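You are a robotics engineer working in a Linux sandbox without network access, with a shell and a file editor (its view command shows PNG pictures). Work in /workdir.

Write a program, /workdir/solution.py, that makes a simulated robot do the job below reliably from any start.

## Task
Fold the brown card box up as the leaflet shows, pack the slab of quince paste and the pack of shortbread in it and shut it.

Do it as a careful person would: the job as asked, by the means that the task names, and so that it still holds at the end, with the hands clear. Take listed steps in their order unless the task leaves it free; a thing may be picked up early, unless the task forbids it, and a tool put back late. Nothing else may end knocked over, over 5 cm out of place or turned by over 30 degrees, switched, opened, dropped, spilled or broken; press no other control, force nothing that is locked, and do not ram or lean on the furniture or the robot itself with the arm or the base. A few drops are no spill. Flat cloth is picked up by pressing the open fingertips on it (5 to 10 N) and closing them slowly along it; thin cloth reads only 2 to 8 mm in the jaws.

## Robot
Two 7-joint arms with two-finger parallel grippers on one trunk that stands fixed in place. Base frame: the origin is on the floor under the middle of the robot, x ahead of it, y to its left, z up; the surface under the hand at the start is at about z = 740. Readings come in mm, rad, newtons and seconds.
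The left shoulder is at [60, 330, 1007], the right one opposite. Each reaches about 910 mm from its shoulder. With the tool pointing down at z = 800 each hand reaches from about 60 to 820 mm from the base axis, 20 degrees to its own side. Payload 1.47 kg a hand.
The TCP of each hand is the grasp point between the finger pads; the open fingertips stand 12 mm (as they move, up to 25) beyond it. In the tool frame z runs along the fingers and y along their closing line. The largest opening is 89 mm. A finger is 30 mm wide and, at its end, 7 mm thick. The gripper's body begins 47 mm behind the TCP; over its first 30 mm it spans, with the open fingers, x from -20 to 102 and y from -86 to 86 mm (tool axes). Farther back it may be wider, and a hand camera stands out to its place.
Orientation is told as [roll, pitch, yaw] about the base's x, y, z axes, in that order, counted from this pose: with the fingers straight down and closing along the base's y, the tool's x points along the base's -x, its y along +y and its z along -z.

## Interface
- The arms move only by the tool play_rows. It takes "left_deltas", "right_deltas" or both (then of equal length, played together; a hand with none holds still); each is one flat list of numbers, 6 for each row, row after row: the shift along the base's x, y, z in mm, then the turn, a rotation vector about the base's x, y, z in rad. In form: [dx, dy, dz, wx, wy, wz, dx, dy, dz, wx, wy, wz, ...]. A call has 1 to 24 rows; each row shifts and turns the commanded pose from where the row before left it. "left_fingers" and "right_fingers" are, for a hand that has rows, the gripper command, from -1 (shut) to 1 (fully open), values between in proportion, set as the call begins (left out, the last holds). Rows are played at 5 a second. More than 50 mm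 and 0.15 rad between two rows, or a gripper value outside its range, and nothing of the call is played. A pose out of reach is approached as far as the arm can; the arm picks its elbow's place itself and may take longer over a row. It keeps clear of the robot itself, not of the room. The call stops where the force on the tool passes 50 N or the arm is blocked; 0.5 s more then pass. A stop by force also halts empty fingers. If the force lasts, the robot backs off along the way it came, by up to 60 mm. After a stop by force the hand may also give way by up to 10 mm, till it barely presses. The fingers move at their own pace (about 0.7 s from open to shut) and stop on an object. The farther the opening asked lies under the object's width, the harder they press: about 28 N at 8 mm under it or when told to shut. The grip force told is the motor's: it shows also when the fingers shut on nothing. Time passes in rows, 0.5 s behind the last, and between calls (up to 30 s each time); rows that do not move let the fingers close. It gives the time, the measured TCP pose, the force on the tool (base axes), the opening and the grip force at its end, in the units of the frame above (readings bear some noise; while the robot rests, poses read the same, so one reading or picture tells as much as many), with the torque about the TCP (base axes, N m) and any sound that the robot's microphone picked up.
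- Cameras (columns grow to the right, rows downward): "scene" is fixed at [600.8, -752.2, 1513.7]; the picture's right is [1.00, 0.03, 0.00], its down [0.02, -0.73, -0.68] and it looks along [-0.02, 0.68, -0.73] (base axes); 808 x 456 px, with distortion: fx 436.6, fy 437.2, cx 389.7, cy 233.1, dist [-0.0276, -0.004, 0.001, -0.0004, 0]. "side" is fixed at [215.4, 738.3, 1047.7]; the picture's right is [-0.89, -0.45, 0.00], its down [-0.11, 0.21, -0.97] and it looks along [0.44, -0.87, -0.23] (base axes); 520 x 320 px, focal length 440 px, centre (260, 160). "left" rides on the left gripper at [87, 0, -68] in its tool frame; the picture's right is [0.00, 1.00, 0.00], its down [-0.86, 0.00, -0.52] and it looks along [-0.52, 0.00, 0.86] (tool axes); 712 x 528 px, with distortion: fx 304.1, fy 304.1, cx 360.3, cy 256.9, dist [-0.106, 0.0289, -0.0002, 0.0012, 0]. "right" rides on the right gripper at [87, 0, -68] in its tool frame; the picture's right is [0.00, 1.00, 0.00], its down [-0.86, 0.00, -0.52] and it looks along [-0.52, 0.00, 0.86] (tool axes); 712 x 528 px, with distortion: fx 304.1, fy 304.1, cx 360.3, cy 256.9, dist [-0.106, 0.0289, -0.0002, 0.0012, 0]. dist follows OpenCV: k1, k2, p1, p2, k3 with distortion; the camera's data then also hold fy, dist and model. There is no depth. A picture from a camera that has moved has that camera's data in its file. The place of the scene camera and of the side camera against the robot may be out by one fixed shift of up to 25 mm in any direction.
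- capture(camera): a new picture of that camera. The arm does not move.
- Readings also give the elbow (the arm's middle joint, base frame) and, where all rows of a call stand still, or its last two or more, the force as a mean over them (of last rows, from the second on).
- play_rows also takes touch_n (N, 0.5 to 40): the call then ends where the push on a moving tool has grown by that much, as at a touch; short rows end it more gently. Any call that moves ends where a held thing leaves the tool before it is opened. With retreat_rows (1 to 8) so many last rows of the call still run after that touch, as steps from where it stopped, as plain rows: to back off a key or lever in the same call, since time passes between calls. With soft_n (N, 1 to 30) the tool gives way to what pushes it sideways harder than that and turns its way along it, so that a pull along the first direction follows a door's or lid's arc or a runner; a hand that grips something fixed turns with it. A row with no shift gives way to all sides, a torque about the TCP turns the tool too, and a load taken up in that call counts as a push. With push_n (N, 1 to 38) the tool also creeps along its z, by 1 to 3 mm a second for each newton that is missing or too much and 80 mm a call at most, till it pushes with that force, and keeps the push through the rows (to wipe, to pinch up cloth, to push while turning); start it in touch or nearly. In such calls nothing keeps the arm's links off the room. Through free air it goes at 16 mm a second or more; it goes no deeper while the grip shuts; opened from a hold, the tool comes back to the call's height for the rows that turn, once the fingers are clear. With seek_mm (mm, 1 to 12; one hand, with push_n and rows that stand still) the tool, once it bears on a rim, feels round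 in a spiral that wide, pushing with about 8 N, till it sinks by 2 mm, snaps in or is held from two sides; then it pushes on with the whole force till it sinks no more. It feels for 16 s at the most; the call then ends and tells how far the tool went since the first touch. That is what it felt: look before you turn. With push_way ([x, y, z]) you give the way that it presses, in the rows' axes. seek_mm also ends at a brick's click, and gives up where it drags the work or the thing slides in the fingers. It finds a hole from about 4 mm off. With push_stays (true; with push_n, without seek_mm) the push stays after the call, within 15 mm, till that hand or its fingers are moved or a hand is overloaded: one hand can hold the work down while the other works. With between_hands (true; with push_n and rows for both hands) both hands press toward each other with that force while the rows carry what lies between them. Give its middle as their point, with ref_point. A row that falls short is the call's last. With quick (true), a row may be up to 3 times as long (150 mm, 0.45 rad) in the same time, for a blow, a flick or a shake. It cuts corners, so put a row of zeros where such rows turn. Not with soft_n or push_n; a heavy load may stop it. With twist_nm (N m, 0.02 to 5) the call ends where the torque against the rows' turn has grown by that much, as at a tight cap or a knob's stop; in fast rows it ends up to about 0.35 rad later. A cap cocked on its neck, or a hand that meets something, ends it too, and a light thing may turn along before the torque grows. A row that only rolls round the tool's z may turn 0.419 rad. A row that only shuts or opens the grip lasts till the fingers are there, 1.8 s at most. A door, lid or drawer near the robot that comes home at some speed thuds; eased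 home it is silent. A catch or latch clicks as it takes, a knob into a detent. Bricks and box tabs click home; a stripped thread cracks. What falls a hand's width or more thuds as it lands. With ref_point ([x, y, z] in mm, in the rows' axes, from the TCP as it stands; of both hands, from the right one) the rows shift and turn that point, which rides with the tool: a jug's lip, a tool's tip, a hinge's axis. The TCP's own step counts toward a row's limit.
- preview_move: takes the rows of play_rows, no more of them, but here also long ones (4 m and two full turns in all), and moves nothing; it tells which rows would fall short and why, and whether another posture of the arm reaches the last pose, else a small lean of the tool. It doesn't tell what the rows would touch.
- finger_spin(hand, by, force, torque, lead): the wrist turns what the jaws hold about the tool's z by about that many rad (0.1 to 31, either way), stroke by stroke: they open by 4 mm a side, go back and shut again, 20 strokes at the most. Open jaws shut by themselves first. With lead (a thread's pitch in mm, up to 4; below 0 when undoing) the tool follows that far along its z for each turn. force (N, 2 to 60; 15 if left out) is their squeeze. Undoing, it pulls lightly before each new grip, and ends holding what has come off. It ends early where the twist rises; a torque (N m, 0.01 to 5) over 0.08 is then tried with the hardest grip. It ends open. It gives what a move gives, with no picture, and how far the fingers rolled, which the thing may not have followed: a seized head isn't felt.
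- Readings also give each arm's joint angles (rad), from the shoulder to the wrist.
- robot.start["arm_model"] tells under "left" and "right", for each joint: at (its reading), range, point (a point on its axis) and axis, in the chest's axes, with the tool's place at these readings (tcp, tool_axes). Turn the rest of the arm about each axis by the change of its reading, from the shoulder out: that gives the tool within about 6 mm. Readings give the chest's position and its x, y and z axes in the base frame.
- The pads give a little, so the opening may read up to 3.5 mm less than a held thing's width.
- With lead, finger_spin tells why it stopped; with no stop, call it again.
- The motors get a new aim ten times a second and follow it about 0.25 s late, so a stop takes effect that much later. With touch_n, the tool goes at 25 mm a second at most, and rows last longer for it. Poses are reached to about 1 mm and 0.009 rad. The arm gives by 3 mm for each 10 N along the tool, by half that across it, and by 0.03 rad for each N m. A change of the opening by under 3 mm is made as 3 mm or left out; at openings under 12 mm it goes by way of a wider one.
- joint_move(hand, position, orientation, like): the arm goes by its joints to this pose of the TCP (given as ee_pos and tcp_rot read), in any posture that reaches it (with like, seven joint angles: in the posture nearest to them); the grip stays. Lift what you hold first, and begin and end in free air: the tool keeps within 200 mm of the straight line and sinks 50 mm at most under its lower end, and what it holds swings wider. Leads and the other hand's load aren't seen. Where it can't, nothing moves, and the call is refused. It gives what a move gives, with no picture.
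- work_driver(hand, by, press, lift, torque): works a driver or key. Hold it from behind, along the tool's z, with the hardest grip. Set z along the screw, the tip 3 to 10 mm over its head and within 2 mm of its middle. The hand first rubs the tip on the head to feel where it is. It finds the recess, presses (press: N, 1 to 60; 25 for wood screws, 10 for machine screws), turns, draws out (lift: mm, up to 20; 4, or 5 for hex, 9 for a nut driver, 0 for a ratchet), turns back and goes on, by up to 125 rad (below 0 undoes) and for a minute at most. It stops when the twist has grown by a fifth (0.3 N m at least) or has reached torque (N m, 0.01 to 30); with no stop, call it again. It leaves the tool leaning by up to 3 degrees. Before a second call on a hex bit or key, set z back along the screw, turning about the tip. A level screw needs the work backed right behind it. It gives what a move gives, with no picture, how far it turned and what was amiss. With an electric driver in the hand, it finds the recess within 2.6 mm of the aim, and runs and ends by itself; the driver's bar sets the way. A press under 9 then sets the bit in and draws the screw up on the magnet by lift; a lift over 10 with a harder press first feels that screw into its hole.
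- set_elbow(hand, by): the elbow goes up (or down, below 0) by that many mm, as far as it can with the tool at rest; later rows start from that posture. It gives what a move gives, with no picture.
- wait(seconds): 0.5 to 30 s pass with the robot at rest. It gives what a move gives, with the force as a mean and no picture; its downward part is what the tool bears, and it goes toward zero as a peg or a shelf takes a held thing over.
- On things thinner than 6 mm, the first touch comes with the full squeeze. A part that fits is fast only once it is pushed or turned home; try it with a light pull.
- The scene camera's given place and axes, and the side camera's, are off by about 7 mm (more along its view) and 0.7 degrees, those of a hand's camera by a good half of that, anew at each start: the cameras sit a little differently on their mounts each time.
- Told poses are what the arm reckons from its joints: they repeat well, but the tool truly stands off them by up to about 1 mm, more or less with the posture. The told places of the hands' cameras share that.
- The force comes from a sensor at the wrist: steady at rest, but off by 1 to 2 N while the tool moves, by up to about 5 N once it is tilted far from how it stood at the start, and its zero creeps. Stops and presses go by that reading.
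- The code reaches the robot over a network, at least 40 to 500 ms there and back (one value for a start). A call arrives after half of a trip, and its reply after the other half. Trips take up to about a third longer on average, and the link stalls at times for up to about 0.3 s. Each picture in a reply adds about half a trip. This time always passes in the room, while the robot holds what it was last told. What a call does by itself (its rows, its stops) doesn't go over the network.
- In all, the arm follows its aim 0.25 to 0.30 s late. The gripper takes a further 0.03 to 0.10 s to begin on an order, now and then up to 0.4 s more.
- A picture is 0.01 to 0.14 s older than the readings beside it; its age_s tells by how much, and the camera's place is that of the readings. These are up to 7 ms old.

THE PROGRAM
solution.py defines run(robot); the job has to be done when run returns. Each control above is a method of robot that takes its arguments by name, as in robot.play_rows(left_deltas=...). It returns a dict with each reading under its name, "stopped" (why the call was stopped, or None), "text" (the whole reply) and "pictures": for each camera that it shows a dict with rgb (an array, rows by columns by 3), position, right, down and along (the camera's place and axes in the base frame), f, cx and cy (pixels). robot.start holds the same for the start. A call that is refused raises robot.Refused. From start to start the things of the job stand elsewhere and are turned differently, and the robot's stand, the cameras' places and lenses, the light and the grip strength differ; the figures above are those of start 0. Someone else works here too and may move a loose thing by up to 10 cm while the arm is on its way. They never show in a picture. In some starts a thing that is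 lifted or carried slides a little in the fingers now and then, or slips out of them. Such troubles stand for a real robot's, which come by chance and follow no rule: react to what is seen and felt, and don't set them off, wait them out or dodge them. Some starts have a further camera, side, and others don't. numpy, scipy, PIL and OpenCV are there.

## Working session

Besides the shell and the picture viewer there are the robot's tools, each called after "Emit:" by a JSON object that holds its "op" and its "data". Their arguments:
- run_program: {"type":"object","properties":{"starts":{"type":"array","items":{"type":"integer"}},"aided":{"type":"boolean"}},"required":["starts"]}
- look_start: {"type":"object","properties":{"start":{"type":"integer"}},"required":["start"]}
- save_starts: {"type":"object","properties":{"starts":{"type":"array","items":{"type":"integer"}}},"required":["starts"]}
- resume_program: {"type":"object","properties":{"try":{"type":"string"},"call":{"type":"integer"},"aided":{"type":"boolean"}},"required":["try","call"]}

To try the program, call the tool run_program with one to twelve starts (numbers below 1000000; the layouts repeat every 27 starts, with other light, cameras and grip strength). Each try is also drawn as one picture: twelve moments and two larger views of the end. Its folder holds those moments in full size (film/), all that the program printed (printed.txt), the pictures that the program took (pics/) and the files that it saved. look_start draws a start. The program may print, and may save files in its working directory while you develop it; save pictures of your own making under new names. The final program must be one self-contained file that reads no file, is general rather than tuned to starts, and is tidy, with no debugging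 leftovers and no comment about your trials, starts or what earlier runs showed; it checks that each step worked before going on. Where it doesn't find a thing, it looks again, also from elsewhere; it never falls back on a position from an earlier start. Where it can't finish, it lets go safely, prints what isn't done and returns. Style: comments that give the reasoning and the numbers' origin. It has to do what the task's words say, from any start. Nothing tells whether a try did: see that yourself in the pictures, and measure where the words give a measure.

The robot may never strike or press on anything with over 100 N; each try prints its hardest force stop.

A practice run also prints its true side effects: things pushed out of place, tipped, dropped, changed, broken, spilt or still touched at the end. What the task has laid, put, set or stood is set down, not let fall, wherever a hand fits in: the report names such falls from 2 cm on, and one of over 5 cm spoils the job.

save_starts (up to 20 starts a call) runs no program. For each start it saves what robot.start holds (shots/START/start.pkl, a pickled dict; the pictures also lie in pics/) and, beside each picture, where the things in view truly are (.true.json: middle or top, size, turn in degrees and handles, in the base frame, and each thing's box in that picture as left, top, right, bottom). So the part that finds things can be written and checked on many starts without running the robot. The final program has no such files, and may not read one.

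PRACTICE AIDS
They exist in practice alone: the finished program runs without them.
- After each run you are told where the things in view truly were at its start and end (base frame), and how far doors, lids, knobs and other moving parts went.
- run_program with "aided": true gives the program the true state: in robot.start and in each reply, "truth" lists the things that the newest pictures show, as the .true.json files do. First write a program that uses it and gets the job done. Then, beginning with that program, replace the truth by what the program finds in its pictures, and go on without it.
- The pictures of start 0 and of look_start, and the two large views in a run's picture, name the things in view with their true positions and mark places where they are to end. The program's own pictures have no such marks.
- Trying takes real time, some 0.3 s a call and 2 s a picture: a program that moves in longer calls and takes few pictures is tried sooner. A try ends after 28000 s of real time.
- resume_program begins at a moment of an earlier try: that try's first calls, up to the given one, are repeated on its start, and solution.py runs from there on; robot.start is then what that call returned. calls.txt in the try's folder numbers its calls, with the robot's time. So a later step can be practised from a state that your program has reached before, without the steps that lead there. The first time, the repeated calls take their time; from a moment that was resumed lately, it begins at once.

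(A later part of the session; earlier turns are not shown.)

Emit:
{"op": "run_program", "data": {"starts": [164,161,167,171,172,173,175,177,178,182,184], "aided": false}}

```text
start 164: the program ran to its end; ended at 978 s after 400 calls; force stops 1, the hardest at 50 N; side effects: none; picture: runs/083_start164/film.png
truly, at the start (base frame, mm): brown card box middle [645.0, 9.0, 741.0], turned 34.0 degrees; slab of quince paste middle [696.0, -336.0, 748.0], turned -7.0 degrees; brown card box inside top [644.0, 10.0, 743.0], turned 34.0 degrees; pack of shortbread middle [682.0, 365.0, 748.0], turned 0.0 degrees; brown card box left front ear middle [613.0, -148.0, 741.0], turned to -0.0 degrees (shut 90.0, open 0.0); brown card box left side middle [550.0, -55.0, 741.0], turned to -0.0 degrees (shut 90.0, open 0.0); brown card box left lid wing middle [433.0, 140.0, 741.0], turned to 0.0 degrees (shut 90.0, open 0.0); brown card box lid middle [521.0, 195.0, 741.0], turned to 0.0 degrees (shut 90.0, open 0.0); brown card box left back ear middle [488.0, 39.0, 741.0], turned to 0.0 degrees (shut 90.0, open 0.0); brown card box lid flap middle [464.0, 281.0, 741.0], turned to -0.0 degrees (shut 90.0, open 0.0); brown card box back wall middle [582.0, 104.0, 741.0], turned to -0.0 degrees (shut 90.0, open 0.0); brown card box front wall middle [708.0, -86.0, 741.0], turned to -0.0 degrees (shut 90.0, open 0.0); brown card box wall top middle [726.0, -112.0, 741.0], turned to -0.0 degrees (shut 90.0, open 0.0); brown card box inner wall middle [742.0, -137.0, 741.0], turned to -0.0 degrees (shut 90.0, open 0.0); brown card box right lid wing middle [606.0, 255.0, 741.0], turned to 0.0 degrees (shut 90.0, open 0.0); brown card box right back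 ear middle [678.0, 166.0, 741.0], turned to 0.0 degrees (shut 90.0, open 0.0)
truly, at the end (base frame, mm): brown card box middle [507.0, -110.0, 741.0], turned -2.0 degrees; slab of quince paste middle [508.0, -139.0, 751.0], turned -1.0 degrees; brown card box inside top [507.0, -108.0, 743.0], turned -2.0 degrees; pack of shortbread middle [510.0, -70.0, 751.0], turned -1.0 degrees; brown card box wall top middle [505.0, -193.0, 797.0], turned to 81.0 degrees (shut 90.0, open 0.0); brown card box front wall middle [504.0, -197.0, 769.0], turned to 89.6 degrees (shut 90.0, open 0.0); brown card box left front ear middle [447.0, -192.0, 769.0], turned to 89.6 degrees (shut 90.0, open 0.0); brown card box inner wall middle [505.0, -190.0, 770.0], turned to 98.2 degrees (shut 90.0, open 0.0); brown card box lid flap middle [505.0, -186.0, 769.0], turned to 88.5 degrees (shut 90.0, open 0.0); brown card box right front ear middle [562.0, -195.0, 769.0], turned to 89.6 degrees (shut 90.0, open 0.0); brown card box lid middle [507.0, -105.0, 794.0], turned to 91.7 degrees (shut 90.0, open 0.0); brown card box left lid wing middle [425.0, -106.0, 773.0], turned to 91.7 degrees (shut 90.0, open 0.0); brown card box left side middle [420.0, -108.0, 769.0], turned to 89.4 degrees (shut 90.0, open 0.0); brown card box right lid wing middle [588.0, -110.0, 773.0], turned to 91.8 degrees (shut 90.0, open 0.0); brown card box right side middle [594.0, -112.0, 769.0], turned to 89.4 degrees (shut 90.0, open 0.0); brown card box back wall middle [509.0, -23.0, 769.0], turned to 90.0 degrees (shut 90.0, open 0.0)
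truly, parts that move: brown card box left front ear turns from 90 (shut) to 0 (open) degrees: -0 at the start, -5.9 to 144 on the way, 89.6 at the end; brown card box left side turns from 90 (shut) to 0 (open) degrees: -0 at the start, -0 to 137.5 on the way, 89.4 at the end; brown card box left lid wing turns from 90 (shut) to 0 (open) degrees: 0 at the start, 0 to 153.4 on the way, 91.7 at the end; brown card box lid turns from 90 (shut) to 0 (open) degrees: 0 at the start, -0.4 to 91.7 on the way, 91.7 at the end; brown card box left back ear turns from 90 (shut) to 0 (open) degrees: 0 at the start, -5.9 to 149.4 on the way, 89.6 at the end; brown card box lid flap turns from 90 (shut) to 0 (open) degrees: -0 at the start, -0.1 to 108.6 on the way, 88.5 at the end; brown card box back wall turns from 90 (shut) to 0 (open) degrees: -0 at the start, -0.7 to 90.4 on the way, 90 at the end; brown card box front wall turns from 90 (shut) to 0 (open) degrees: -0 at the start, -0 to 91.5 on the way, 89.6 at the end
The box is folded, packed and shut.

start 161: the program ran to its end; ended at 999 s after 413 calls; force stops 0; side effects: none; picture: runs/083_start161/film.png
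truly, at the start (base frame, mm): brown card box middle [636.0, -243.0, 741.0], turned 16.0 degrees; slab of quince paste middle [772.0, -604.0, 748.0], turned 26.0 degrees; brown card box inside top [635.0, -242.0, 743.0], turned 16.0 degrees; pack of shortbread middle [644.0, 198.0, 748.0], turned -50.0 degrees; brown card box left lid wing middle [475.0, -53.0, 741.0], turned to 0.0 degrees (shut 90.0, open 0.0); brown card box lid middle [576.0, -28.0, 741.0], turned to -0.0 degrees (shut 90.0, open 0.0); brown card box lid flap middle [548.0, 72.0, 741.0], turned to 0.0 degrees (shut 90.0, open 0.0); brown card box left back ear middle [496.0, -165.0, 741.0], turned to 0.0 degrees (shut 90.0, open 0.0); brown card box left front ear middle [556.0, -382.0, 741.0], turned to -0.0 degrees (shut 90.0, open 0.0); brown card box back wall middle [605.0, -133.0, 741.0], turned to -0.0 degrees (shut 90.0, open 0.0); brown card box right lid wing middle [675.0, 3.0, 741.0], turned to 0.0 degrees (shut 90.0, open 0.0); brown card box left side middle [526.0, -274.0, 741.0], turned to -0.0 degrees (shut 90.0, open 0.0); brown card box inner wall middle [683.0, -413.0, 741.0], turned to -0.0 degrees (shut 90.0, open 0.0); brown card box wall top middle [674.0, -383.0, 741.0], turned to -0.0 degrees (shut 90.0, open 0.0); brown card box front wall middle [666.0, -354.0, 741.0], turned to -0.0 degrees (shut 90.0, open 0.0); brown card box right back ear middle [715.0, -104.0, 741.0], turned to 0.0 degrees (shut 90.0, open 0.0)
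truly, at the end (base frame, mm): brown card box middle [563.0, -121.0, 741.0], turned -6.0 degrees; slab of quince paste middle [563.0, -149.0, 751.0], turned -5.0 degrees; brown card box inside top [564.0, -119.0, 743.0], turned -6.0 degrees; pack of shortbread middle [569.0, -86.0, 751.0], turned -5.0 degrees; brown card box wall top middle [555.0, -204.0, 797.0], turned to 80.8 degrees (shut 90.0, open 0.0); brown card box front wall middle [555.0, -207.0, 769.0], turned to 89.6 degrees (shut 90.0, open 0.0); brown card box inner wall middle [556.0, -200.0, 770.0], turned to 98.4 degrees (shut 90.0, open 0.0); brown card box left front ear middle [498.0, -198.0, 769.0], turned to 89.6 degrees (shut 90.0, open 0.0); brown card box lid flap middle [556.0, -196.0, 769.0], turned to 87.9 degrees (shut 90.0, open 0.0); brown card box right front ear middle [612.0, -209.0, 769.0], turned to 89.6 degrees (shut 90.0, open 0.0); brown card box lid middle [564.0, -115.0, 794.0], turned to 92.3 degrees (shut 90.0, open 0.0); brown card box left lid wing middle [483.0, -110.0, 772.0], turned to 91.6 degrees (shut 90.0, open 0.0); brown card box left side middle [477.0, -112.0, 769.0], turned to 89.4 degrees (shut 90.0, open 0.0); brown card box right lid wing middle [644.0, -126.0, 772.0], turned to 92.7 degrees (shut 90.0, open 0.0); brown card box right side middle [650.0, -129.0, 769.0], turned to 89.4 degrees (shut 90.0, open 0.0); brown card box back wall middle [572.0, -34.0, 769.0], turned to 89.5 degrees (shut 90.0, open 0.0)
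truly, parts that move: brown card box left lid wing turns from 90 (shut) to 0 (open) degrees: 0 at the start, -0.2 to 153.3 on the way, 91.6 at the end; brown card box lid turns from 90 (shut) to 0 (open) degrees: -0 at the start, -2.1 to 92.3 on the way, 92.3 at the end; brown card box lid flap turns from 90 (shut) to 0 (open) degrees: 0 at the start, 0 to 109 on the way, 87.9 at the end; brown card box left back ear turns from 90 (shut) to 0 (open) degrees: 0 at the start, -1.4 to 150 on the way, 89.6 at the end; brown card box left front ear turns from 90 (shut) to 0 (open) degrees: -0 at the start, -1.4 to 144.9 on the way, 89.6 at the end; brown card box back wall turns from 90 (shut) to 0 (open) degrees: -0 at the start, -1.5 to 90.5 on the way, 89.5 at the end; brown card box right lid wing turns from 90 (shut) to 0 (open) degrees: 0 at the start, 0 to 155.3 on the way, 92.7 at the end; brown card box left side turns from 90 (shut) to 0 (open) degrees: -0 at the start, -0 to 135 on the way, 89.4 at the end
The box is folded, packed and shut.

start 167: the program ran to its end; ended at 917 s after 359 calls; force stops 0; side effects: none; picture: runs/083_start167/film.png
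truly, at the start (base frame, mm): brown card box middle [562.0, -204.0, 741.0], turned 7.0 degrees; slab of quince paste middle [723.0, -504.0, 748.0], turned -29.0 degrees; brown card box inside top [562.0, -202.0, 743.0], turned 7.0 degrees; pack of shortbread middle [627.0, 379.0, 748.0], turned -13.0 degrees; brown card box lid flap middle [522.0, 121.0, 741.0], turned to 0.0 degrees (shut 90.0, open 0.0); brown card box lid middle [535.0, 17.0, 741.0], turned to 0.0 degrees (shut 90.0, open 0.0); brown card box left lid wing middle [431.0, 8.0, 741.0], turned to 0.0 degrees (shut 90.0, open 0.0); brown card box right lid wing middle [637.0, 33.0, 741.0], turned to 0.0 degrees (shut 90.0, open 0.0); brown card box back wall middle [548.0, -91.0, 741.0], turned to -0.0 degrees (shut 90.0, open 0.0); brown card box left back ear middle [435.0, -106.0, 741.0], turned to 0.0 degrees (shut 90.0, open 0.0); brown card box right back ear middle [661.0, -78.0, 741.0], turned to 0.0 degrees (shut 90.0, open 0.0)
truly, at the end (base frame, mm): brown card box middle [515.0, -128.0, 741.0], turned 0.0 degrees; slab of quince paste middle [518.0, -159.0, 751.0], turned 1.0 degrees; brown card box inside top [515.0, -127.0, 743.0], turned 0.0 degrees; pack of shortbread middle [518.0, -89.0, 751.0], turned 0.0 degrees; brown card box wall top middle [515.0, -212.0, 797.0], turned to 81.4 degrees (shut 90.0, open 0.0); brown card box front wall middle [515.0, -215.0, 769.0], turned to 89.5 degrees (shut 90.0, open 0.0); brown card box left front ear middle [458.0, -212.0, 769.0], turned to 89.6 degrees (shut 90.0, open 0.0); brown card box inner wall middle [515.0, -208.0, 770.0], turned to 97.8 degrees (shut 90.0, open 0.0); brown card box lid flap middle [515.0, -204.0,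 770.0], turned to 88.3 degrees (shut 90.0, open 0.0); brown card box right front ear middle [573.0, -212.0, 769.0], turned to 89.6 degrees (shut 90.0, open 0.0); brown card box lid middle [515.0, -123.0, 795.0], turned to 91.8 degrees (shut 90.0, open 0.0); brown card box left lid wing middle [434.0, -126.0, 773.0], turned to 92.3 degrees (shut 90.0, open 0.0); brown card box left side middle [428.0, -128.0, 769.0], turned to 89.4 degrees (shut 90.0, open 0.0); brown card box right lid wing middle [596.0, -126.0, 773.0], turned to 92.5 degrees (shut 90.0, open 0.0); brown card box right side middle [602.0, -129.0, 769.0], turned to 89.4 degrees (shut 90.0, open 0.0); brown card box back wall middle [515.0, -42.0, 769.0], turned to 89.4 degrees (shut 90.0, open 0.0)
truly, parts that move: brown card box lid flap turns from 90 (shut) to 0 (open) degrees: 0 at the start, 0 to 107.2 on the way, 88.3 at the end; brown card box lid turns from 90 (shut) to 0 (open) degrees: 0 at the start, -0.4 to 91.8 on the way, 91.8 at the end; brown card box left lid wing turns from 90 (shut) to 0 (open) degrees: 0 at the start, 0 to 154.5 on the way, 92.3 at the end; brown card box right lid wing turns from 90 (shut) to 0 (open) degrees: 0 at the start, 0 to 154.8 on the way, 92.5 at the end; brown card box back wall turns from 90 (shut) to 0 (open) degrees: -0 at the start, -4.4 to 90.5 on the way, 89.4 at the end; brown card box left back ear turns from 90 (shut) to 0 (open) degrees: 0 at the start, -1.4 to 149.7 on the way, 89.6 at the end; brown card box right back ear turns from 90 (shut) to 0 (open) degrees: 0 at the start, -2.4 to 148.6 on the way, 89.6 at the end; brown card box left front ear turns from 90 (shut) to 0 (open) degrees: -0 at the start, -1.4 to 141.9 on the way, 89.6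 at the end
The box is folded, packed and shut.

start 171: the program ran to its end; ended at 621 s after 259 calls; force stops 0; side effects: none; picture: runs/083_start171/film.png
truly, at the start (base frame, mm): brown card box middle [517.0, -196.0, 741.0], turned 12.0 degrees; slab of quince paste middle [549.0, -515.0, 748.0], turned 104.0 degrees; brown card box inside top [516.0, -195.0, 743.0], turned 12.0 degrees; pack of shortbread middle [706.0, 264.0, 748.0], turned -105.0 degrees; brown card box lid middle [469.0, 22.0, 741.0], turned to 0.0 degrees (shut 90.0, open 0.0); brown card box lid flap middle [447.0, 124.0, 741.0], turned to 0.0 degrees (shut 90.0, open 0.0); brown card box left lid wing middle [368.0, 3.0, 741.0], turned to 0.0 degrees (shut 90.0, open 0.0); brown card box right lid wing middle [570.0, 47.0, 741.0], turned to 0.0 degrees (shut 90.0, open 0.0); brown card box inner wall middle [554.0, -368.0, 741.0], turned to -0.0 degrees (shut 90.0, open 0.0); brown card box left front ear middle [429.0, -331.0, 741.0], turned to -0.0 degrees (shut 90.0, open 0.0); brown card box wall top middle [547.0, -338.0, 741.0], turned to -0.0 degrees (shut 90.0, open 0.0); brown card box back wall middle [492.0, -85.0, 741.0], turned to -0.0 degrees (shut 90.0, open 0.0); brown card box front wall middle [541.0, -308.0, 741.0], turned to -0.0 degrees (shut 90.0, open 0.0); brown card box left back ear middle [381.0, -110.0, 741.0], turned to 0.0 degrees (shut 90.0, open 0.0); brown card box right back ear middle [604.0, -62.0, 741.0], turned to 0.0 degrees (shut 90.0, open 0.0); brown card box left side middle [405.0, -221.0, 741.0], turned to -0.0 degrees (shut 90.0, open 0.0)
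truly, at the end (base frame, mm): brown card box middle [457.0, -123.0, 742.0], turned 0.0 degrees; slab of quince paste middle [549.0, -515.0, 748.0], turned 104.0 degrees; brown card box inside top [457.0, -122.0, 743.0], turned 0.0 degrees; pack of shortbread middle [706.0, 264.0, 748.0], turned -105.0 degrees; brown card box wall top middle [457.0, -207.0, 797.0], turned to 81.5 degrees (shut 90.0, open 0.0); brown card box inner wall middle [457.0, -203.0, 770.0], turned to 97.7 degrees (shut 90.0, open 0.0); brown card box front wall middle [457.0, -210.0, 769.0], turned to 89.5 degrees (shut 90.0, open 0.0); brown card box right front ear middle [515.0, -207.0, 770.0], turned to 89.6 degrees (shut 90.0, open 0.0); brown card box left front ear middle [399.0, -207.0, 770.0], turned to 89.6 degrees (shut 90.0, open 0.0); brown card box lid flap middle [456.0, 204.0, 742.0], turned to -0.0 degrees (shut 90.0, open 0.0); brown card box right side middle [544.0, -123.0, 769.0], turned to 88.8 degrees (shut 90.0, open 0.0); brown card box left side middle [370.0, -124.0, 769.0], turned to 88.8 degrees (shut 90.0, open 0.0); brown card box lid middle [457.0, 100.0, 742.0], turned to 0.0 degrees (shut 90.0, open 0.0); brown card box right back ear middle [514.0, -39.0, 770.0], turned to 88.2 degrees (shut 90.0, open 0.0); brown card box left lid wing middle [353.0, 103.0, 742.0], turned to 0.3 degrees (shut 90.0, open 0.0); brown card box left back ear middle [399.0, -38.0, 770.0], turned to 85.5 degrees (shut 90.0, open 0.0)
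truly, parts that move: brown card box lid turns from 90 (shut) to 0 (open) degrees: 0 at the start, -0.4 to 1.5 on the way, 0 at the end; brown card box lid flap turns from 90 (shut) to 0 (open) degrees: 0 at the start, 0 to 0.2 on the way, -0 at the end; brown card box left lid wing turns from 90 (shut) to 0 (open) degrees: 0 at the start, 0 to 0.4 on the way, 0.3 at the end; brown card box right lid wing turns from 90 (shut) to 0 (open) degrees: 0 at the start, 0 to 0.3 on the way, 0.3 at the end; brown card box inner wall turns from 90 (shut) to 0 (open) degrees: -0 at the start, -0 to 108.6 on the way, 97.7 at the end; brown card box left front ear turns from 90 (shut) to 0 (open) degrees: -0 at the start, -2.5 to 144.1 on the way, 89.6 at the end; brown card box wall top turns from 90 (shut) to 0 (open) degrees: -0 at the start, -0 to 96.8 on the way, 81.5 at the end; brown card box back wall turns from 90 (shut) to 0 (open) degrees: -0 at the start, -1.6 to 2.9 on the way, -0 at the end
Stopped, for the back wall would not stay raised. Not done: raise the back wall; fold the wings and the flap; pack the quince paste; pack the shortbread; shut the lid

start 172: the program ran to its end; ended at 960 s after 380 calls; force stops 0; side effects: none; picture: runs/083_start172/film.png
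truly, at the start (base frame, mm): brown card box middle [570.0, -191.0, 741.0], turned 17.0 degrees; slab of quince paste middle [723.0, -553.0, 748.0], turned 89.0 degrees; brown card box inside top [569.0, -190.0, 743.0], turned 17.0 degrees; pack of shortbread middle [679.0, 249.0, 748.0], turned -151.0 degrees
truly, at the end (base frame, mm): brown card box middle [502.0, -125.0, 741.0], turned -2.0 degrees; slab of quince paste middle [503.0, -156.0, 751.0], turned -2.0 degrees; brown card box inside top [502.0, -123.0, 743.0], turned -2.0 degrees; pack of shortbread middle [504.0, -86.0, 751.0], turned 178.0 degrees; brown card box wall top middle [499.0, -208.0, 797.0], turned to 81.5 degrees (shut 90.0, open 0.0); brown card box front wall middle [499.0, -212.0, 769.0], turned to 89.5 degrees (shut 90.0, open 0.0); brown card box left front ear middle [442.0, -206.0, 769.0], turned to 89.6 degrees (shut 90.0, open 0.0); brown card box inner wall middle [499.0, -205.0, 770.0], turned to 97.7 degrees (shut 90.0, open 0.0); brown card box lid flap middle [500.0, -201.0, 770.0], turned to 89.1 degrees (shut 90.0, open 0.0); brown card box right front ear middle [557.0, -210.0, 769.0], turned to 89.6 degrees (shut 90.0, open 0.0); brown card box lid middle [502.0, -120.0, 795.0], turned to 91.2 degrees (shut 90.0, open 0.0); brown card box left lid wing middle [421.0, -120.0, 773.0], turned to 91.3 degrees (shut 90.0, open 0.0); brown card box left side middle [415.0, -122.0, 769.0], turned to 89.4 degrees (shut 90.0, open 0.0); brown card box right lid wing middle [583.0, -125.0, 773.0], turned to 91.6 degrees (shut 90.0, open 0.0); brown card box right side middle [589.0, -128.0, 769.0], turned to 89.4 degrees (shut 90.0, open 0.0); brown card box back wall middle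 [505.0, -38.0, 769.0], turned to 90.0 degrees (shut 90.0, open 0.0)
truly, parts that move: brown card box lid flap turns from 90 (shut) to 0 (open) degrees: 0 at the start, 0 to 107 on the way, 89.1 at the end; brown card box right lid wing turns from 90 (shut) to 0 (open) degrees: 0 at the start, 0 to 153.5 on the way, 91.6 at the end; brown card box left front ear turns from 90 (shut) to 0 (open) degrees: -0 at the start, -5 to 148.5 on the way, 89.6 at the end; brown card box left side turns from 90 (shut) to 0 (open) degrees: -0 at the start, -0 to 137.1 on the way, 89.4 at the end; brown card box front wall turns from 90 (shut) to 0 (open) degrees: -0 at the start, -0 to 91.6 on the way, 89.5 at the end; brown card box wall top turns from 90 (shut) to 0 (open) degrees: -0 at the start, -0 to 97.2 on the way, 81.5 at the end; brown card box inner wall turns from 90 (shut) to 0 (open) degrees: -0 at the start, -0.6 to 102.5 on the way, 97.7 at the end; brown card box left back ear turns from 90 (shut) to 0 (open) degrees: 0 at the start, -5 to 150.2 on the way, 89.6 at the end
The box is folded, packed and shut.

start 173: the program ran to its end; ended at 899 s after 380 calls; force stops 1, the hardest at 50 N; side effects: none; picture: runs/083_start173/film.png
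truly, at the start (base frame, mm): brown card box middle [603.0, -88.0, 741.0], turned -16.0 degrees; slab of quince paste middle [638.0, -375.0, 748.0], turned 156.0 degrees; brown card box inside top [603.0, -86.0, 743.0], turned -16.0 degrees; pack of shortbread middle [638.0, 410.0, 748.0], turned -109.0 degrees; brown card box left lid wing middle [564.0, 159.0, 741.0], turned to 0.0 degrees (shut 90.0, open 0.0); brown card box left back ear middle [523.0, 52.0, 741.0], turned to 0.0 degrees (shut 90.0, open 0.0); brown card box lid middle [663.0, 127.0, 741.0], turned to 0.0 degrees (shut 90.0, open 0.0); brown card box left side middle [493.0, -57.0, 741.0], turned to -0.0 degrees (shut 90.0, open 0.0); brown card box back wall middle [634.0, 22.0, 741.0], turned to -0.0 degrees (shut 90.0, open 0.0); brown card box lid flap middle [691.0, 228.0, 741.0], turned to 0.0 degrees (shut 90.0, open 0.0)
truly, at the end (base frame, mm): brown card box middle [562.0, -119.0, 741.0], turned -3.0 degrees; slab of quince paste middle [561.0, -151.0, 751.0], turned 177.0 degrees; brown card box inside top [562.0, -117.0, 743.0], turned -3.0 degrees; pack of shortbread middle [564.0, -82.0, 751.0], turned 177.0 degrees; brown card box wall top middle [557.0, -203.0, 797.0], turned to 81.0 degrees (shut 90.0, open 0.0); brown card box front wall middle [557.0, -206.0, 769.0], turned to 89.6 degrees (shut 90.0, open 0.0); brown card box left front ear middle [500.0, -199.0, 769.0], turned to 89.6 degrees (shut 90.0, open 0.0); brown card box inner wall middle [557.0, -199.0, 770.0], turned to 98.1 degrees (shut 90.0, open 0.0); brown card box lid flap middle [558.0, -195.0, 770.0], turned to 88.8 degrees (shut 90.0, open 0.0); brown card box right front ear middle [615.0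, -205.0, 769.0], turned to 89.6 degrees (shut 90.0, open 0.0); brown card box lid middle [562.0, -114.0, 795.0], turned to 91.4 degrees (shut 90.0, open 0.0); brown card box left lid wing middle [480.0, -113.0, 773.0], turned to 91.9 degrees (shut 90.0, open 0.0); brown card box left side middle [475.0, -115.0, 769.0], turned to 89.4 degrees (shut 90.0, open 0.0); brown card box right lid wing middle [643.0, -121.0, 773.0], turned to 92.0 degrees (shut 90.0, open 0.0); brown card box right side middle [648.0, -124.0, 769.0], turned to 89.4 degrees (shut 90.0, open 0.0); brown card box back wall middle [566.0, -33.0, 769.0], turned to 90.0 degrees (shut 90.0, open 0.0)
truly, parts that move: brown card box left lid wing turns from 90 (shut) to 0 (open) degrees: 0 at the start, 0 to 153.9 on the way, 91.9 at the end; brown card box left back ear turns from 90 (shut) to 0 (open) degrees: 0 at the start, -9.6 to 150.5 on the way, 89.6 at the end; brown card box lid turns from 90 (shut) to 0 (open) degrees: 0 at the start, -2 to 91.4 on the way, 91.4 at the end; brown card box left side turns from 90 (shut) to 0 (open) degrees: -0 at the start, -0 to 139.4 on the way, 89.4 at the end; brown card box back wall turns from 90 (shut) to 0 (open) degrees: -0 at the start, -2.3 to 90.4 on the way, 90 at the end; brown card box lid flap turns from 90 (shut) to 0 (open) degrees: 0 at the start, 0 to 108.2 on the way, 88.8 at the end; brown card box inner wall turns from 90 (shut) to 0 (open) degrees: -0 at the start, -1.2 to 109.4 on the way, 98.1 at the end; brown card box wall top turns from 90 (shut) to 0 (open) degrees: -0 at the start, -0 to 97.9 on the way, 81 at the end
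The box is folded, packed and shut.

start 175: the program ran to its end; ended at 1085 s after 402 calls; force stops 0; side effects: none; picture: runs/083_start175/film.png
truly, at the start (base frame, mm): brown card box middle [605.0, 46.0, 741.0], turned -11.0 degrees; slab of quince paste middle [695.0, -311.0, 748.0], turned 97.0 degrees; brown card box inside top [605.0, 48.0, 743.0], turned -11.0 degrees; pack of shortbread middle [687.0, 448.0, 748.0], turned 176.0 degrees; brown card box left front ear middle [472.0, -43.0, 741.0], turned to -0.0 degrees (shut 90.0, open 0.0); brown card box inner wall middle [572.0, -126.0, 741.0], turned to -0.0 degrees (shut 90.0, open 0.0); brown card box wall top middle [577.0, -96.0, 741.0], turned to -0.0 degrees (shut 90.0, open 0.0); brown card box front wall middle [583.0, -66.0, 741.0], turned to -0.0 degrees (shut 90.0, open 0.0); brown card box left side middle [493.0, 68.0, 741.0], turned to -0.0 degrees (shut 90.0, open 0.0); brown card box right front ear middle [695.0, -86.0, 741.0], turned to -0.0 degrees (shut 90.0, open 0.0); brown card box right side middle [717.0, 24.0, 741.0], turned to -0.0 degrees (shut 90.0, open 0.0); brown card box left back ear middle [515.0, 178.0, 741.0], turned to 0.0 degrees (shut 90.0, open 0.0); brown card box back wall middle [627.0, 158.0, 741.0], turned to -0.0 degrees (shut 90.0, open 0.0)
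truly, at the end (base frame, mm): brown card box middle [564.0, -118.0, 741.0], turned -1.0 degrees; slab of quince paste middle [565.0, -150.0, 751.0], turned 179.0 degrees; brown card box inside top [564.0, -116.0, 743.0], turned -1.0 degrees; pack of shortbread middle [566.0, -79.0, 751.0], turned 179.0 degrees; brown card box wall top middle [562.0, -201.0, 797.0], turned to 81.1 degrees (shut 90.0, open 0.0); brown card box front wall middle [561.0, -205.0, 769.0], turned to 89.6 degrees (shut 90.0, open 0.0); brown card box inner wall middle [562.0, -198.0, 770.0], turned to 98.0 degrees (shut 90.0, open 0.0); brown card box left front ear middle [504.0, -200.0, 769.0], turned to 89.6 degrees (shut 90.0, open 0.0); brown card box lid flap middle [562.0, -194.0, 769.0], turned to 88.5 degrees (shut 90.0, open 0.0); brown card box right front ear middle [619.0, -203.0, 769.0], turned to 89.6 degrees (shut 90.0, open 0.0); brown card box lid middle [564.0, -113.0, 794.0], turned to 91.7 degrees (shut 90.0, open 0.0); brown card box left lid wing middle [483.0, -114.0, 772.0], turned to 92.9 degrees (shut 90.0, open 0.0); brown card box left side middle [477.0, -116.0, 769.0], turned to 89.4 degrees (shut 90.0, open 0.0); brown card box right lid wing middle [646.0, -118.0, 772.0], turned to 90.4 degrees (shut 90.0, open 0.0); brown card box right side middle [650.0, -120.0, 769.0], turned to 89.4 degrees (shut 90.0, open 0.0); brown card box back wall middle [566.0, -31.0, 769.0], turned to 90.0 degrees (shut 90.0, open 0.0)
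truly, parts that move: brown card box left front ear turns from 90 (shut) to 0 (open) degrees: -0 at the start, -2.5 to 142.8 on the way, 89.6 at the end; brown card box inner wall turns from 90 (shut) to 0 (open) degrees: -0 at the start, -1.3 to 104.2 on the way, 98 at the end; brown card box wall top turns from 90 (shut) to 0 (open) degrees: -0 at the start, -0 to 97.5 on the way, 81.1 at the end; brown card box front wall turns from 90 (shut) to 0 (open) degrees: -0 at the start, -0 to 91.5 on the way, 89.6 at the end; brown card box left side turns from 90 (shut) to 0 (open) degrees: -0 at the start, -0 to 135.7 on the way, 89.4 at the end; brown card box right front ear turns from 90 (shut) to 0 (open) degrees: -0 at the start, -2.9 to 145.2 on the way, 89.6 at the end; brown card box right side turns from 90 (shut) to 0 (open) degrees: -0 at the start, -0 to 136 on the way, 89.4 at the end; brown card box left back ear turns from 90 (shut) to 0 (open) degrees: 0 at the start, -2.5 to 149.9 on the way, 89.6 at the end
The box is folded, packed and shut.

start 177: the program ran to its end; ended at 964 s after 398 calls; force stops 0; side effects: none; picture: runs/083_start177/film.png
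truly, at the start (base frame, mm): brown card box middle [602.0, -15.0, 741.0], turned 165.0 degrees; slab of quince paste middle [614.0, -429.0, 748.0], turned -144.0 degrees; brown card box inside top [601.0, -17.0, 743.0], turned 165.0 degrees; pack of shortbread middle [652.0, 403.0, 748.0], turned 131.0 degrees; brown card box right front ear middle [520.0, 123.0, 741.0], turned to -0.0 degrees (shut 90.0, open 0.0); brown card box inner wall middle [647.0, 155.0, 741.0], turned to -0.0 degrees (shut 90.0, open 0.0); brown card box wall top middle [639.0, 125.0, 741.0], turned to -0.0 degrees (shut 90.0, open 0.0); brown card box right side middle [491.0, 14.0, 741.0], turned to -0.0 degrees (shut 90.0, open 0.0); brown card box front wall middle [631.0, 95.0, 741.0], turned to -0.0 degrees (shut 90.0, open 0.0); brown card box right lid wing middle [443.0, -208.0, 741.0], turned to 0.0 degrees (shut 90.0, open 0.0); brown card box right back ear middle [462.0, -95.0, 741.0], turned to 0.0 degrees (shut 90.0, open 0.0); brown card box lid middle [544.0, -231.0, 741.0], turned to 0.0 degrees (shut 90.0, open 0.0); brown card box lid flap middle [518.0, -332.0, 741.0], turned to 0.0 degrees (shut 90.0, open 0.0); brown card box back wall middle [572.0, -126.0, 741.0], turned to -0.0 degrees (shut 90.0, open 0.0); brown card box left front ear middle [741.0, 65.0, 741.0], turned to -0.0 degrees (shut 90.0, open 0.0); brown card box left lid wing middle [644.0, -261.0, 741.0], turned to 0.0 degrees (shut 90.0, open 0.0)
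truly, at the end (base frame, mm): brown card box middle [561.0, 112.0, 741.0], turned -178.0 degrees; slab of quince paste middle [562.0, 139.0, 751.0], turned -178.0 degrees; brown card box inside top [561.0, 110.0, 743.0], turned -178.0 degrees; pack of shortbread middle [566.0, 76.0, 751.0], turned -178.0 degrees; brown card box wall top middle [558.0, 195.0, 797.0], turned to 81.0 degrees (shut 90.0, open 0.0); brown card box front wall middle [558.0, 198.0, 769.0], turned to 89.6 degrees (shut 90.0, open 0.0); brown card box right front ear middle [501.0, 193.0, 769.0], turned to 89.6 degrees (shut 90.0, open 0.0); brown card box inner wall middle [558.0, 191.0, 770.0], turned to 98.1 degrees (shut 90.0, open 0.0); brown card box lid flap middle [558.0, 188.0, 769.0], turned to 87.7 degrees (shut 90.0, open 0.0); brown card box left front ear middle [616.0, 197.0, 769.0], turned to 89.6 degrees (shut 90.0, open 0.0); brown card box lid middle [561.0, 106.0, 794.0], turned to 92.3 degrees (shut 90.0, open 0.0); brown card box right lid wing middle [479.0, 106.0, 773.0], turned to 91.8 degrees (shut 90.0, open 0.0); brown card box right side middle [474.0, 109.0, 769.0], turned to 89.4 degrees (shut 90.0, open 0.0); brown card box left lid wing middle [642.0, 111.0, 773.0], turned to 91.3 degrees (shut 90.0, open 0.0); brown card box left side middle [647.0, 114.0, 769.0], turned to 89.4 degrees (shut 90.0, open 0.0); brown card box back wall middle [563.0, 25.0, 769.0], turned to 89.2 degrees (shut 90.0, open 0.0)
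truly, parts that move: brown card box right front ear turns from 90 (shut) to 0 (open) degrees: -0 at the start, -4.5 to 142.6 on the way, 89.6 at the end; brown card box inner wall turns from 90 (shut) to 0 (open) degrees: -0 at the start, -0.9 to 109.1 on the way, 98.1 at the end; brown card box wall top turns from 90 (shut) to 0 (open) degrees: -0 at the start, -0 to 97.9 on the way, 81 at the end; brown card box right side turns from 90 (shut) to 0 (open) degrees: -0 at the start, -0 to 136.8 on the way, 89.4 at the end; brown card box front wall turns from 90 (shut) to 0 (open) degrees: -0 at the start, -0 to 91.6 on the way, 89.6 at the end; brown card box right lid wing turns from 90 (shut) to 0 (open) degrees: 0 at the start, 0 to 153.7 on the way, 91.8 at the end; brown card box right back ear turns from 90 (shut) to 0 (open) degrees: 0 at the start, -4.4 to 150.5 on the way, 89.7 at the end; brown card box lid turns from 90 (shut) to 0 (open) degrees: 0 at the start, -0.4 to 92.3 on the way, 92.3 at the end
The box is folded, packed and shut.

start 178: the program ran to its end; ended at 1038 s after 377 calls; force stops 0; side effects: none; picture: runs/083_start178/film.png
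truly, at the start (base frame, mm): brown card box middle [576.0, -244.0, 741.0], turned -15.0 degrees; slab of quince paste middle [689.0, -569.0, 748.0], turned -19.0 degrees; brown card box inside top [576.0, -242.0, 743.0], turned -15.0 degrees; pack of shortbread middle [608.0, 281.0, 748.0], turned -95.0 degrees; brown card box inner wall middle [531.0, -414.0, 741.0], turned to -0.0 degrees (shut 90.0, open 0.0); brown card box wall top middle [539.0, -384.0, 741.0], turned to -0.0 degrees (shut 90.0, open 0.0); brown card box left front ear middle [437.0, -324.0, 741.0], turned to -0.0 degrees (shut 90.0, open 0.0); brown card box front wall middle [546.0, -355.0, 741.0], turned to -0.0 degrees (shut 90.0, open 0.0); brown card box right front ear middle [657.0, -382.0, 741.0], turned to -0.0 degrees (shut 90.0, open 0.0); brown card box left side middle [465.0, -215.0, 741.0], turned to -0.0 degrees (shut 90.0, open 0.0); brown card box left lid wing middle [534.0, 1.0, 741.0], turned to 0.0 degrees (shut 90.0, open 0.0); brown card box left back ear middle [494.0, -106.0, 741.0], turned to 0.0 degrees (shut 90.0, open 0.0); brown card box right side middle [686.0, -273.0, 741.0], turned to -0.0 degrees (shut 90.0, open 0.0); brown card box lid middle [633.0, -28.0, 741.0], turned to 0.0 degrees (shut 90.0, open 0.0); brown card box lid flap middle [660.0, 73.0, 741.0], turned to 0.0 degrees (shut 90.0, open 0.0); brown card box back wall middle [605.0, -134.0, 741.0], turned to -0.0 degrees (shut 90.0, open 0.0)
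truly, at the end (base frame, mm): brown card box middle [503.0, -124.0, 741.0], turned -3.0 degrees; slab of quince paste middle [503.0, -155.0, 751.0], turned -4.0 degrees; brown card box inside top [503.0, -122.0, 743.0], turned -3.0 degrees; pack of shortbread middle [508.0, -86.0, 751.0], turned 176.0 degrees; brown card box wall top middle [498.0, -207.0, 797.0], turned to 81.3 degrees (shut 90.0, open 0.0); brown card box front wall middle [498.0, -210.0, 769.0], turned to 89.6 degrees (shut 90.0, open 0.0); brown card box left front ear middle [441.0, -204.0, 769.0], turned to 89.6 degrees (shut 90.0, open 0.0); brown card box inner wall middle [498.0, -203.0, 770.0], turned to 97.8 degrees (shut 90.0, open 0.0); brown card box lid flap middle [499.0, -199.0, 769.0], turned to 86.0 degrees (shut 90.0, open 0.0); brown card box right front ear middle [555.0, -210.0, 769.0], turned to 89.6 degrees (shut 90.0, open 0.0); brown card box lid middle [504.0, -117.0, 794.0], turned to 93.9 degrees (shut 90.0, open 0.0); brown card box left side middle [417.0, -118.0, 769.0], turned to 89.5 degrees (shut 90.0, open 0.0); brown card box left lid wing middle [422.0, -114.0, 772.0], turned to 91.7 degrees (shut 90.0, open 0.0); brown card box right side middle [590.0, -129.0, 769.0], turned to 89.5 degrees (shut 90.0, open 0.0); brown card box right lid wing middle [585.0, -124.0, 772.0], turned to 91.9 degrees (shut 90.0, open 0.0); brown card box back wall middle [509.0, -36.0, 769.0], turned to 87.8 degrees (shut 90.0, open 0.0)
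truly, parts that move: brown card box inner wall turns from 90 (shut) to 0 (open) degrees: -0 at the start, -1.3 to 108 on the way, 97.8 at the end; brown card box wall top turns from 90 (shut) to 0 (open) degrees: -0 at the start, -0 to 97.6 on the way, 81.3 at the end; brown card box left front ear turns from 90 (shut) to 0 (open) degrees: -0 at the start, -7.7 to 141.8 on the way, 89.6 at the end; brown card box front wall turns from 90 (shut) to 0 (open) degrees: -0 at the start, -0 to 91.7 on the way, 89.6 at the end; brown card box right front ear turns from 90 (shut) to 0 (open) degrees: -0 at the start, -2.7 to 143.3 on the way, 89.6 at the end; brown card box left side turns from 90 (shut) to 0 (open) degrees: -0 at the start, -0 to 138.4 on the way, 89.5 at the end; brown card box left lid wing turns from 90 (shut) to 0 (open) degrees: 0 at the start, -0.2 to 153.6 on the way, 91.7 at the end; brown card box left back ear turns from 90 (shut) to 0 (open) degrees: 0 at the start, -7.6 to 149.1 on the way, 89.7 at the end
The box is folded, packed and shut.

start 182: the program ran to its end; ended at 926 s after 382 calls; force stops 0; side effects: none; picture: runs/083_start182/film.png
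truly, at the start (base frame, mm): brown card box middle [538.0, -178.0, 741.0], turned 9.0 degrees; slab of quince paste middle [678.0, -569.0, 748.0], turned -81.0 degrees; brown card box inside top [537.0, -177.0, 743.0], turned 9.0 degrees; pack of shortbread middle [694.0, 221.0, 748.0], turned -158.0 degrees; brown card box left front ear middle [443.0, -308.0, 741.0], turned to -0.0 degrees (shut 90.0, open 0.0); brown card box inner wall middle [566.0, -352.0, 741.0], turned to -0.0 degrees (shut 90.0, open 0.0); brown card box wall top middle [561.0, -322.0, 741.0], turned to -0.0 degrees (shut 90.0, open 0.0); brown card box front wall middle [556.0, -291.0, 741.0], turned to -0.0 degrees (shut 90.0, open 0.0); brown card box left side middle [425.0, -197.0, 741.0], turned to -0.0 degrees (shut 90.0, open 0.0); brown card box right front ear middle [668.0, -271.0, 741.0], turned to -0.0 degrees (shut 90.0, open 0.0); brown card box right side middle [650.0, -160.0, 741.0], turned to -0.0 degrees (shut 90.0, open 0.0); brown card box left back ear middle [407.0, -86.0, 741.0], turned to 0.0 degrees (shut 90.0, open 0.0); brown card box back wall middle [519.0, -66.0, 741.0], turned to -0.0 degrees (shut 90.0, open 0.0); brown card box right back ear middle [632.0, -49.0, 741.0], turned to 0.0 degrees (shut 90.0, open 0.0)
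truly, at the end (base frame, mm): brown card box middle [508.0, -123.0, 741.0], turned 0.0 degrees; slab of quince paste middle [508.0, -154.0, 751.0], turned 0.0 degrees; brown card box inside top [508.0, -121.0, 743.0], turned 0.0 degrees; pack of shortbread middle [508.0, -84.0, 751.0], turned 180.0 degrees; brown card box wall top middle [508.0, -206.0, 797.0], turned to 82.1 degrees (shut 90.0, open 0.0); brown card box front wall middle [508.0, -209.0, 769.0], turned to 89.5 degrees (shut 90.0, open 0.0); brown card box inner wall middle [508.0, -202.0, 770.0], turned to 97.1 degrees (shut 90.0, open 0.0); brown card box left front ear middle [451.0, -206.0, 769.0], turned to 89.6 degrees (shut 90.0, open 0.0); brown card box lid flap middle [508.0, -198.0, 770.0], turned to 86.6 degrees (shut 90.0, open 0.0); brown card box right front ear middle [566.0, -206.0, 769.0], turned to 89.6 degrees (shut 90.0, open 0.0); brown card box lid middle [508.0, -115.0, 795.0], turned to 93.3 degrees (shut 90.0, open 0.0); brown card box left side middle [422.0, -122.0, 769.0], turned to 89.4 degrees (shut 90.0, open 0.0); brown card box left lid wing middle [427.0, -118.0, 773.0], turned to 91.6 degrees (shut 90.0, open 0.0); brown card box right lid wing middle [590.0, -119.0, 773.0], turned to 91.5 degrees (shut 90.0, open 0.0); brown card box right side middle [595.0, -123.0, 769.0], turned to 89.4 degrees (shut 90.0, open 0.0); brown card box back wall middle [509.0, -35.0, 769.0], turned to 87.8 degrees (shut 90.0, open 0.0)
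truly, parts that move: brown card box left front ear turns from 90 (shut) to 0 (open) degrees: -0 at the start, -2.5 to 142.9 on the way, 89.6 at the end; brown card box inner wall turns from 90 (shut) to 0 (open) degrees: -0 at the start, -0.9 to 102.1 on the way, 97.1 at the end; brown card box wall top turns from 90 (shut) to 0 (open) degrees: -0 at the start, -0.1 to 97.9 on the way, 82.1 at the end; brown card box front wall turns from 90 (shut) to 0 (open) degrees: -0 at the start, -0 to 92.4 on the way, 89.5 at the end; brown card box left side turns from 90 (shut) to 0 (open) degrees: -0 at the start, -0 to 135.7 on the way, 89.4 at the end; brown card box right front ear turns from 90 (shut) to 0 (open) degrees: -0 at the start, -4.2 to 143.5 on the way, 89.6 at the end; brown card box right side turns from 90 (shut) to 0 (open) degrees: -0 at the start, -0 to 136.7 on the way, 89.4 at the end; brown card box left back ear turns from 90 (shut) to 0 (open) degrees: 0 at the start, -2.5 to 149.3 on the way, 89.6 at the end
The box is folded, packed and shut.

start 184: the program ran to its end; ended at 1037 s after 398 calls; force stops 0; side effects: none; picture: runs/083_start184/film.png
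truly, at the start (base frame, mm): brown card box middle [653.0, -36.0, 741.0], turned -5.0 degrees; slab of quince paste middle [614.0, -387.0, 748.0], turned -27.0 degrees; brown card box inside top [653.0, -34.0, 743.0], turned -5.0 degrees; pack of shortbread middle [648.0, 440.0, 748.0], turned 117.0 degrees; brown card box left front ear middle [530.0, -139.0, 741.0], turned to -0.0 degrees (shut 90.0, open 0.0); brown card box left side middle [539.0, -27.0, 741.0], turned to -0.0 degrees (shut 90.0, open 0.0); brown card box wall top middle [641.0, -180.0, 741.0], turned to -0.0 degrees (shut 90.0, open 0.0); brown card box inner wall middle [639.0, -211.0, 741.0], turned to -0.0 degrees (shut 90.0, open 0.0); brown card box front wall middle [644.0, -150.0, 741.0], turned to -0.0 degrees (shut 90.0, open 0.0); brown card box left back ear middle [548.0, 86.0, 741.0], turned to 0.0 degrees (shut 90.0, open 0.0); brown card box right front ear middle [757.0, -157.0, 741.0], turned to -0.0 degrees (shut 90.0, open 0.0); brown card box back wall middle [662.0, 78.0, 741.0], turned to -0.0 degrees (shut 90.0, open 0.0); brown card box right side middle [766.0, -45.0, 741.0], turned to -0.0 degrees (shut 90.0, open 0.0)
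truly, at the end (base frame, mm): brown card box middle [558.0, -120.0, 741.0], turned -3.0 degrees; slab of quince paste middle [560.0, -152.0, 751.0], turned -3.0 degrees; brown card box inside top [558.0, -118.0, 743.0], turned -3.0 degrees; pack of shortbread middle [565.0, -82.0, 751.0], turned 177.0 degrees; brown card box wall top middle [554.0, -203.0, 797.0], turned to 81.5 degrees (shut 90.0, open 0.0); brown card box front wall middle [554.0, -207.0, 769.0], turned to 89.5 degrees (shut 90.0, open 0.0); brown card box left front ear middle [496.0, -200.0, 769.0], turned to 89.6 degrees (shut 90.0, open 0.0); brown card box inner wall middle [554.0, -199.0, 770.0], turned to 97.7 degrees (shut 90.0, open 0.0); brown card box lid flap middle [554.0, -195.0, 771.0], turned to 86.7 degrees (shut 90.0, open 0.0); brown card box right front ear middle [611.0, -206.0, 769.0], turned to 89.6 degrees (shut 90.0, open 0.0); brown card box lid middle [558.0, -113.0, 795.0], turned to 93.2 degrees (shut 90.0, open 0.0); brown card box left side middle [471.0, -115.0, 769.0], turned to 89.4 degrees (shut 90.0, open 0.0); brown card box left lid wing middle [477.0, -112.0, 774.0], turned to 91.3 degrees (shut 90.0, open 0.0); brown card box right lid wing middle [639.0, -120.0, 774.0], turned to 91.9 degrees (shut 90.0, open 0.0); brown card box right side middle [645.0, -124.0, 769.0], turned to 89.4 degrees (shut 90.0, open 0.0); brown card box back wall middle [562.0, -32.0, 769.0], turned to 87.8 degrees (shut 90.0, open 0.0)
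truly, parts that move: brown card box left front ear turns from 90 (shut) to 0 (open) degrees: -0 at the start, -2.3 to 144 on the way, 89.6 at the end; brown card box left side turns from 90 (shut) to 0 (open) degrees: -0 at the start, -0 to 135.6 on the way, 89.4 at the end; brown card box wall top turns from 90 (shut) to 0 (open) degrees: -0 at the start, -0 to 97.9 on the way, 81.5 at the end; brown card box inner wall turns from 90 (shut) to 0 (open) degrees: -0 at the start, -0.9 to 107.5 on the way, 97.7 at the end; brown card box front wall turns from 90 (shut) to 0 (open) degrees: -0 at the start, -0 to 91.3 on the way, 89.5 at the end; brown card box left back ear turns from 90 (shut) to 0 (open) degrees: 0 at the start, -2.3 to 149 on the way, 89.8 at the end; brown card box right front ear turns from 90 (shut) to 0 (open) degrees: -0 at the start, -2.8 to 142.1 on the way, 89.6 at the end; brown card box back wall turns from 90 (shut) to 0 (open) degrees: -0 at the start, -1.9 to 90.5 on the way, 87.8 at the end
The box is folded, packed and shut.
```

```bash
cd /workdir; ls runs/083_start171 runs/083_start171/pics | tail -40 | tr '\n' ' '; echo; sed -n 195,262p runs/083_start171/calls.txt | cut -c1-100 | tr '\n' ';'
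```

```text
131_right.json 131_right.png 133_right.json 133_right.png 143_right.json 143_right.png 145_right.json 145_right.png 155_right.json 155_right.png 157_right.json 157_right.png 167_right.json 167_right.png 172_left.json 172_left.png 179_right.json 179_right.png 202_right.json 202_right.png 219_right.json 219_right.png 231_right.json 231_right.png 238_left.json 238_left.png 249_right.json 249_right.png 255_left.json 255_left.png 266_left.json 266_left.png 269_left.json 269_left.png 280_left.json 280_left.png 282_left.json 282_left.png 294_left.json 294_left.png 
195 494.6 s play_rows;196 496.6 s play_rows;197 498.6 s play_rows;198 501.3 s play_rows;199 502.7 s play_rows;200 502.8 s capture;201 504.9 s play_rows;202 506.9 s play_rows;203 508.5 s play_rows;204 510.1 s play_rows;205 514.2 s play_rows;206 516.0 s play_rows;207 517.4 s play_rows;208 519.2 s play_rows;209 521.0 s play_rows;210 523.4 s play_rows;211 523.4 s capture;212 525.7 s play_rows;213 527.5 s play_rows;214 529.5 s play_rows;215 532.1 s play_rows;216 532.2 s capture;217 533.3 s play_rows;218 534.7 s play_rows;219 536.7 s play_rows;220 542.1 s play_rows;221 543.4 s play_rows;222 548.8 s play_rows;223 550.4 s wait;224 553.0 s play_rows;225 553.8 s play_rows;226 555.8 s play_rows;227 555.9 s capture;228 558.8 s play_rows;229 558.9 s capture;230 559.8 s play_rows;231 561.6 s play_rows;232 563.6 s play_rows;233 569.1 s play_rows;234 570.4 s play_rows;235 575.8 s play_rows;236 577.4 s wait;237 580.2 s play_rows;238 581.7 s play_rows;239 582.9 s play_rows;240 583.0 s capture;241 586.3 s play_rows;242 586.4 s capture;243 587.6 s play_rows;244 589.0 s play_rows;245 591.2 s play_rows;246 596.6 s play_rows;247 597.4 s play_rows;248 602.9 s play_rows;249 604.5 s wait;250 608.0 s play_rows;251 608.8 s play_rows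;252 610.0 s play_rows;253 610.1 s capture;254 612.1 s play_rows;255 613.1 s play_rows;256 615.1 s play_rows;257 616.3 s play_rows;258 617.3 s play_rows;259 620.7 s play_rows;- geom.py = offline panels/gripper clearance + renderer
```

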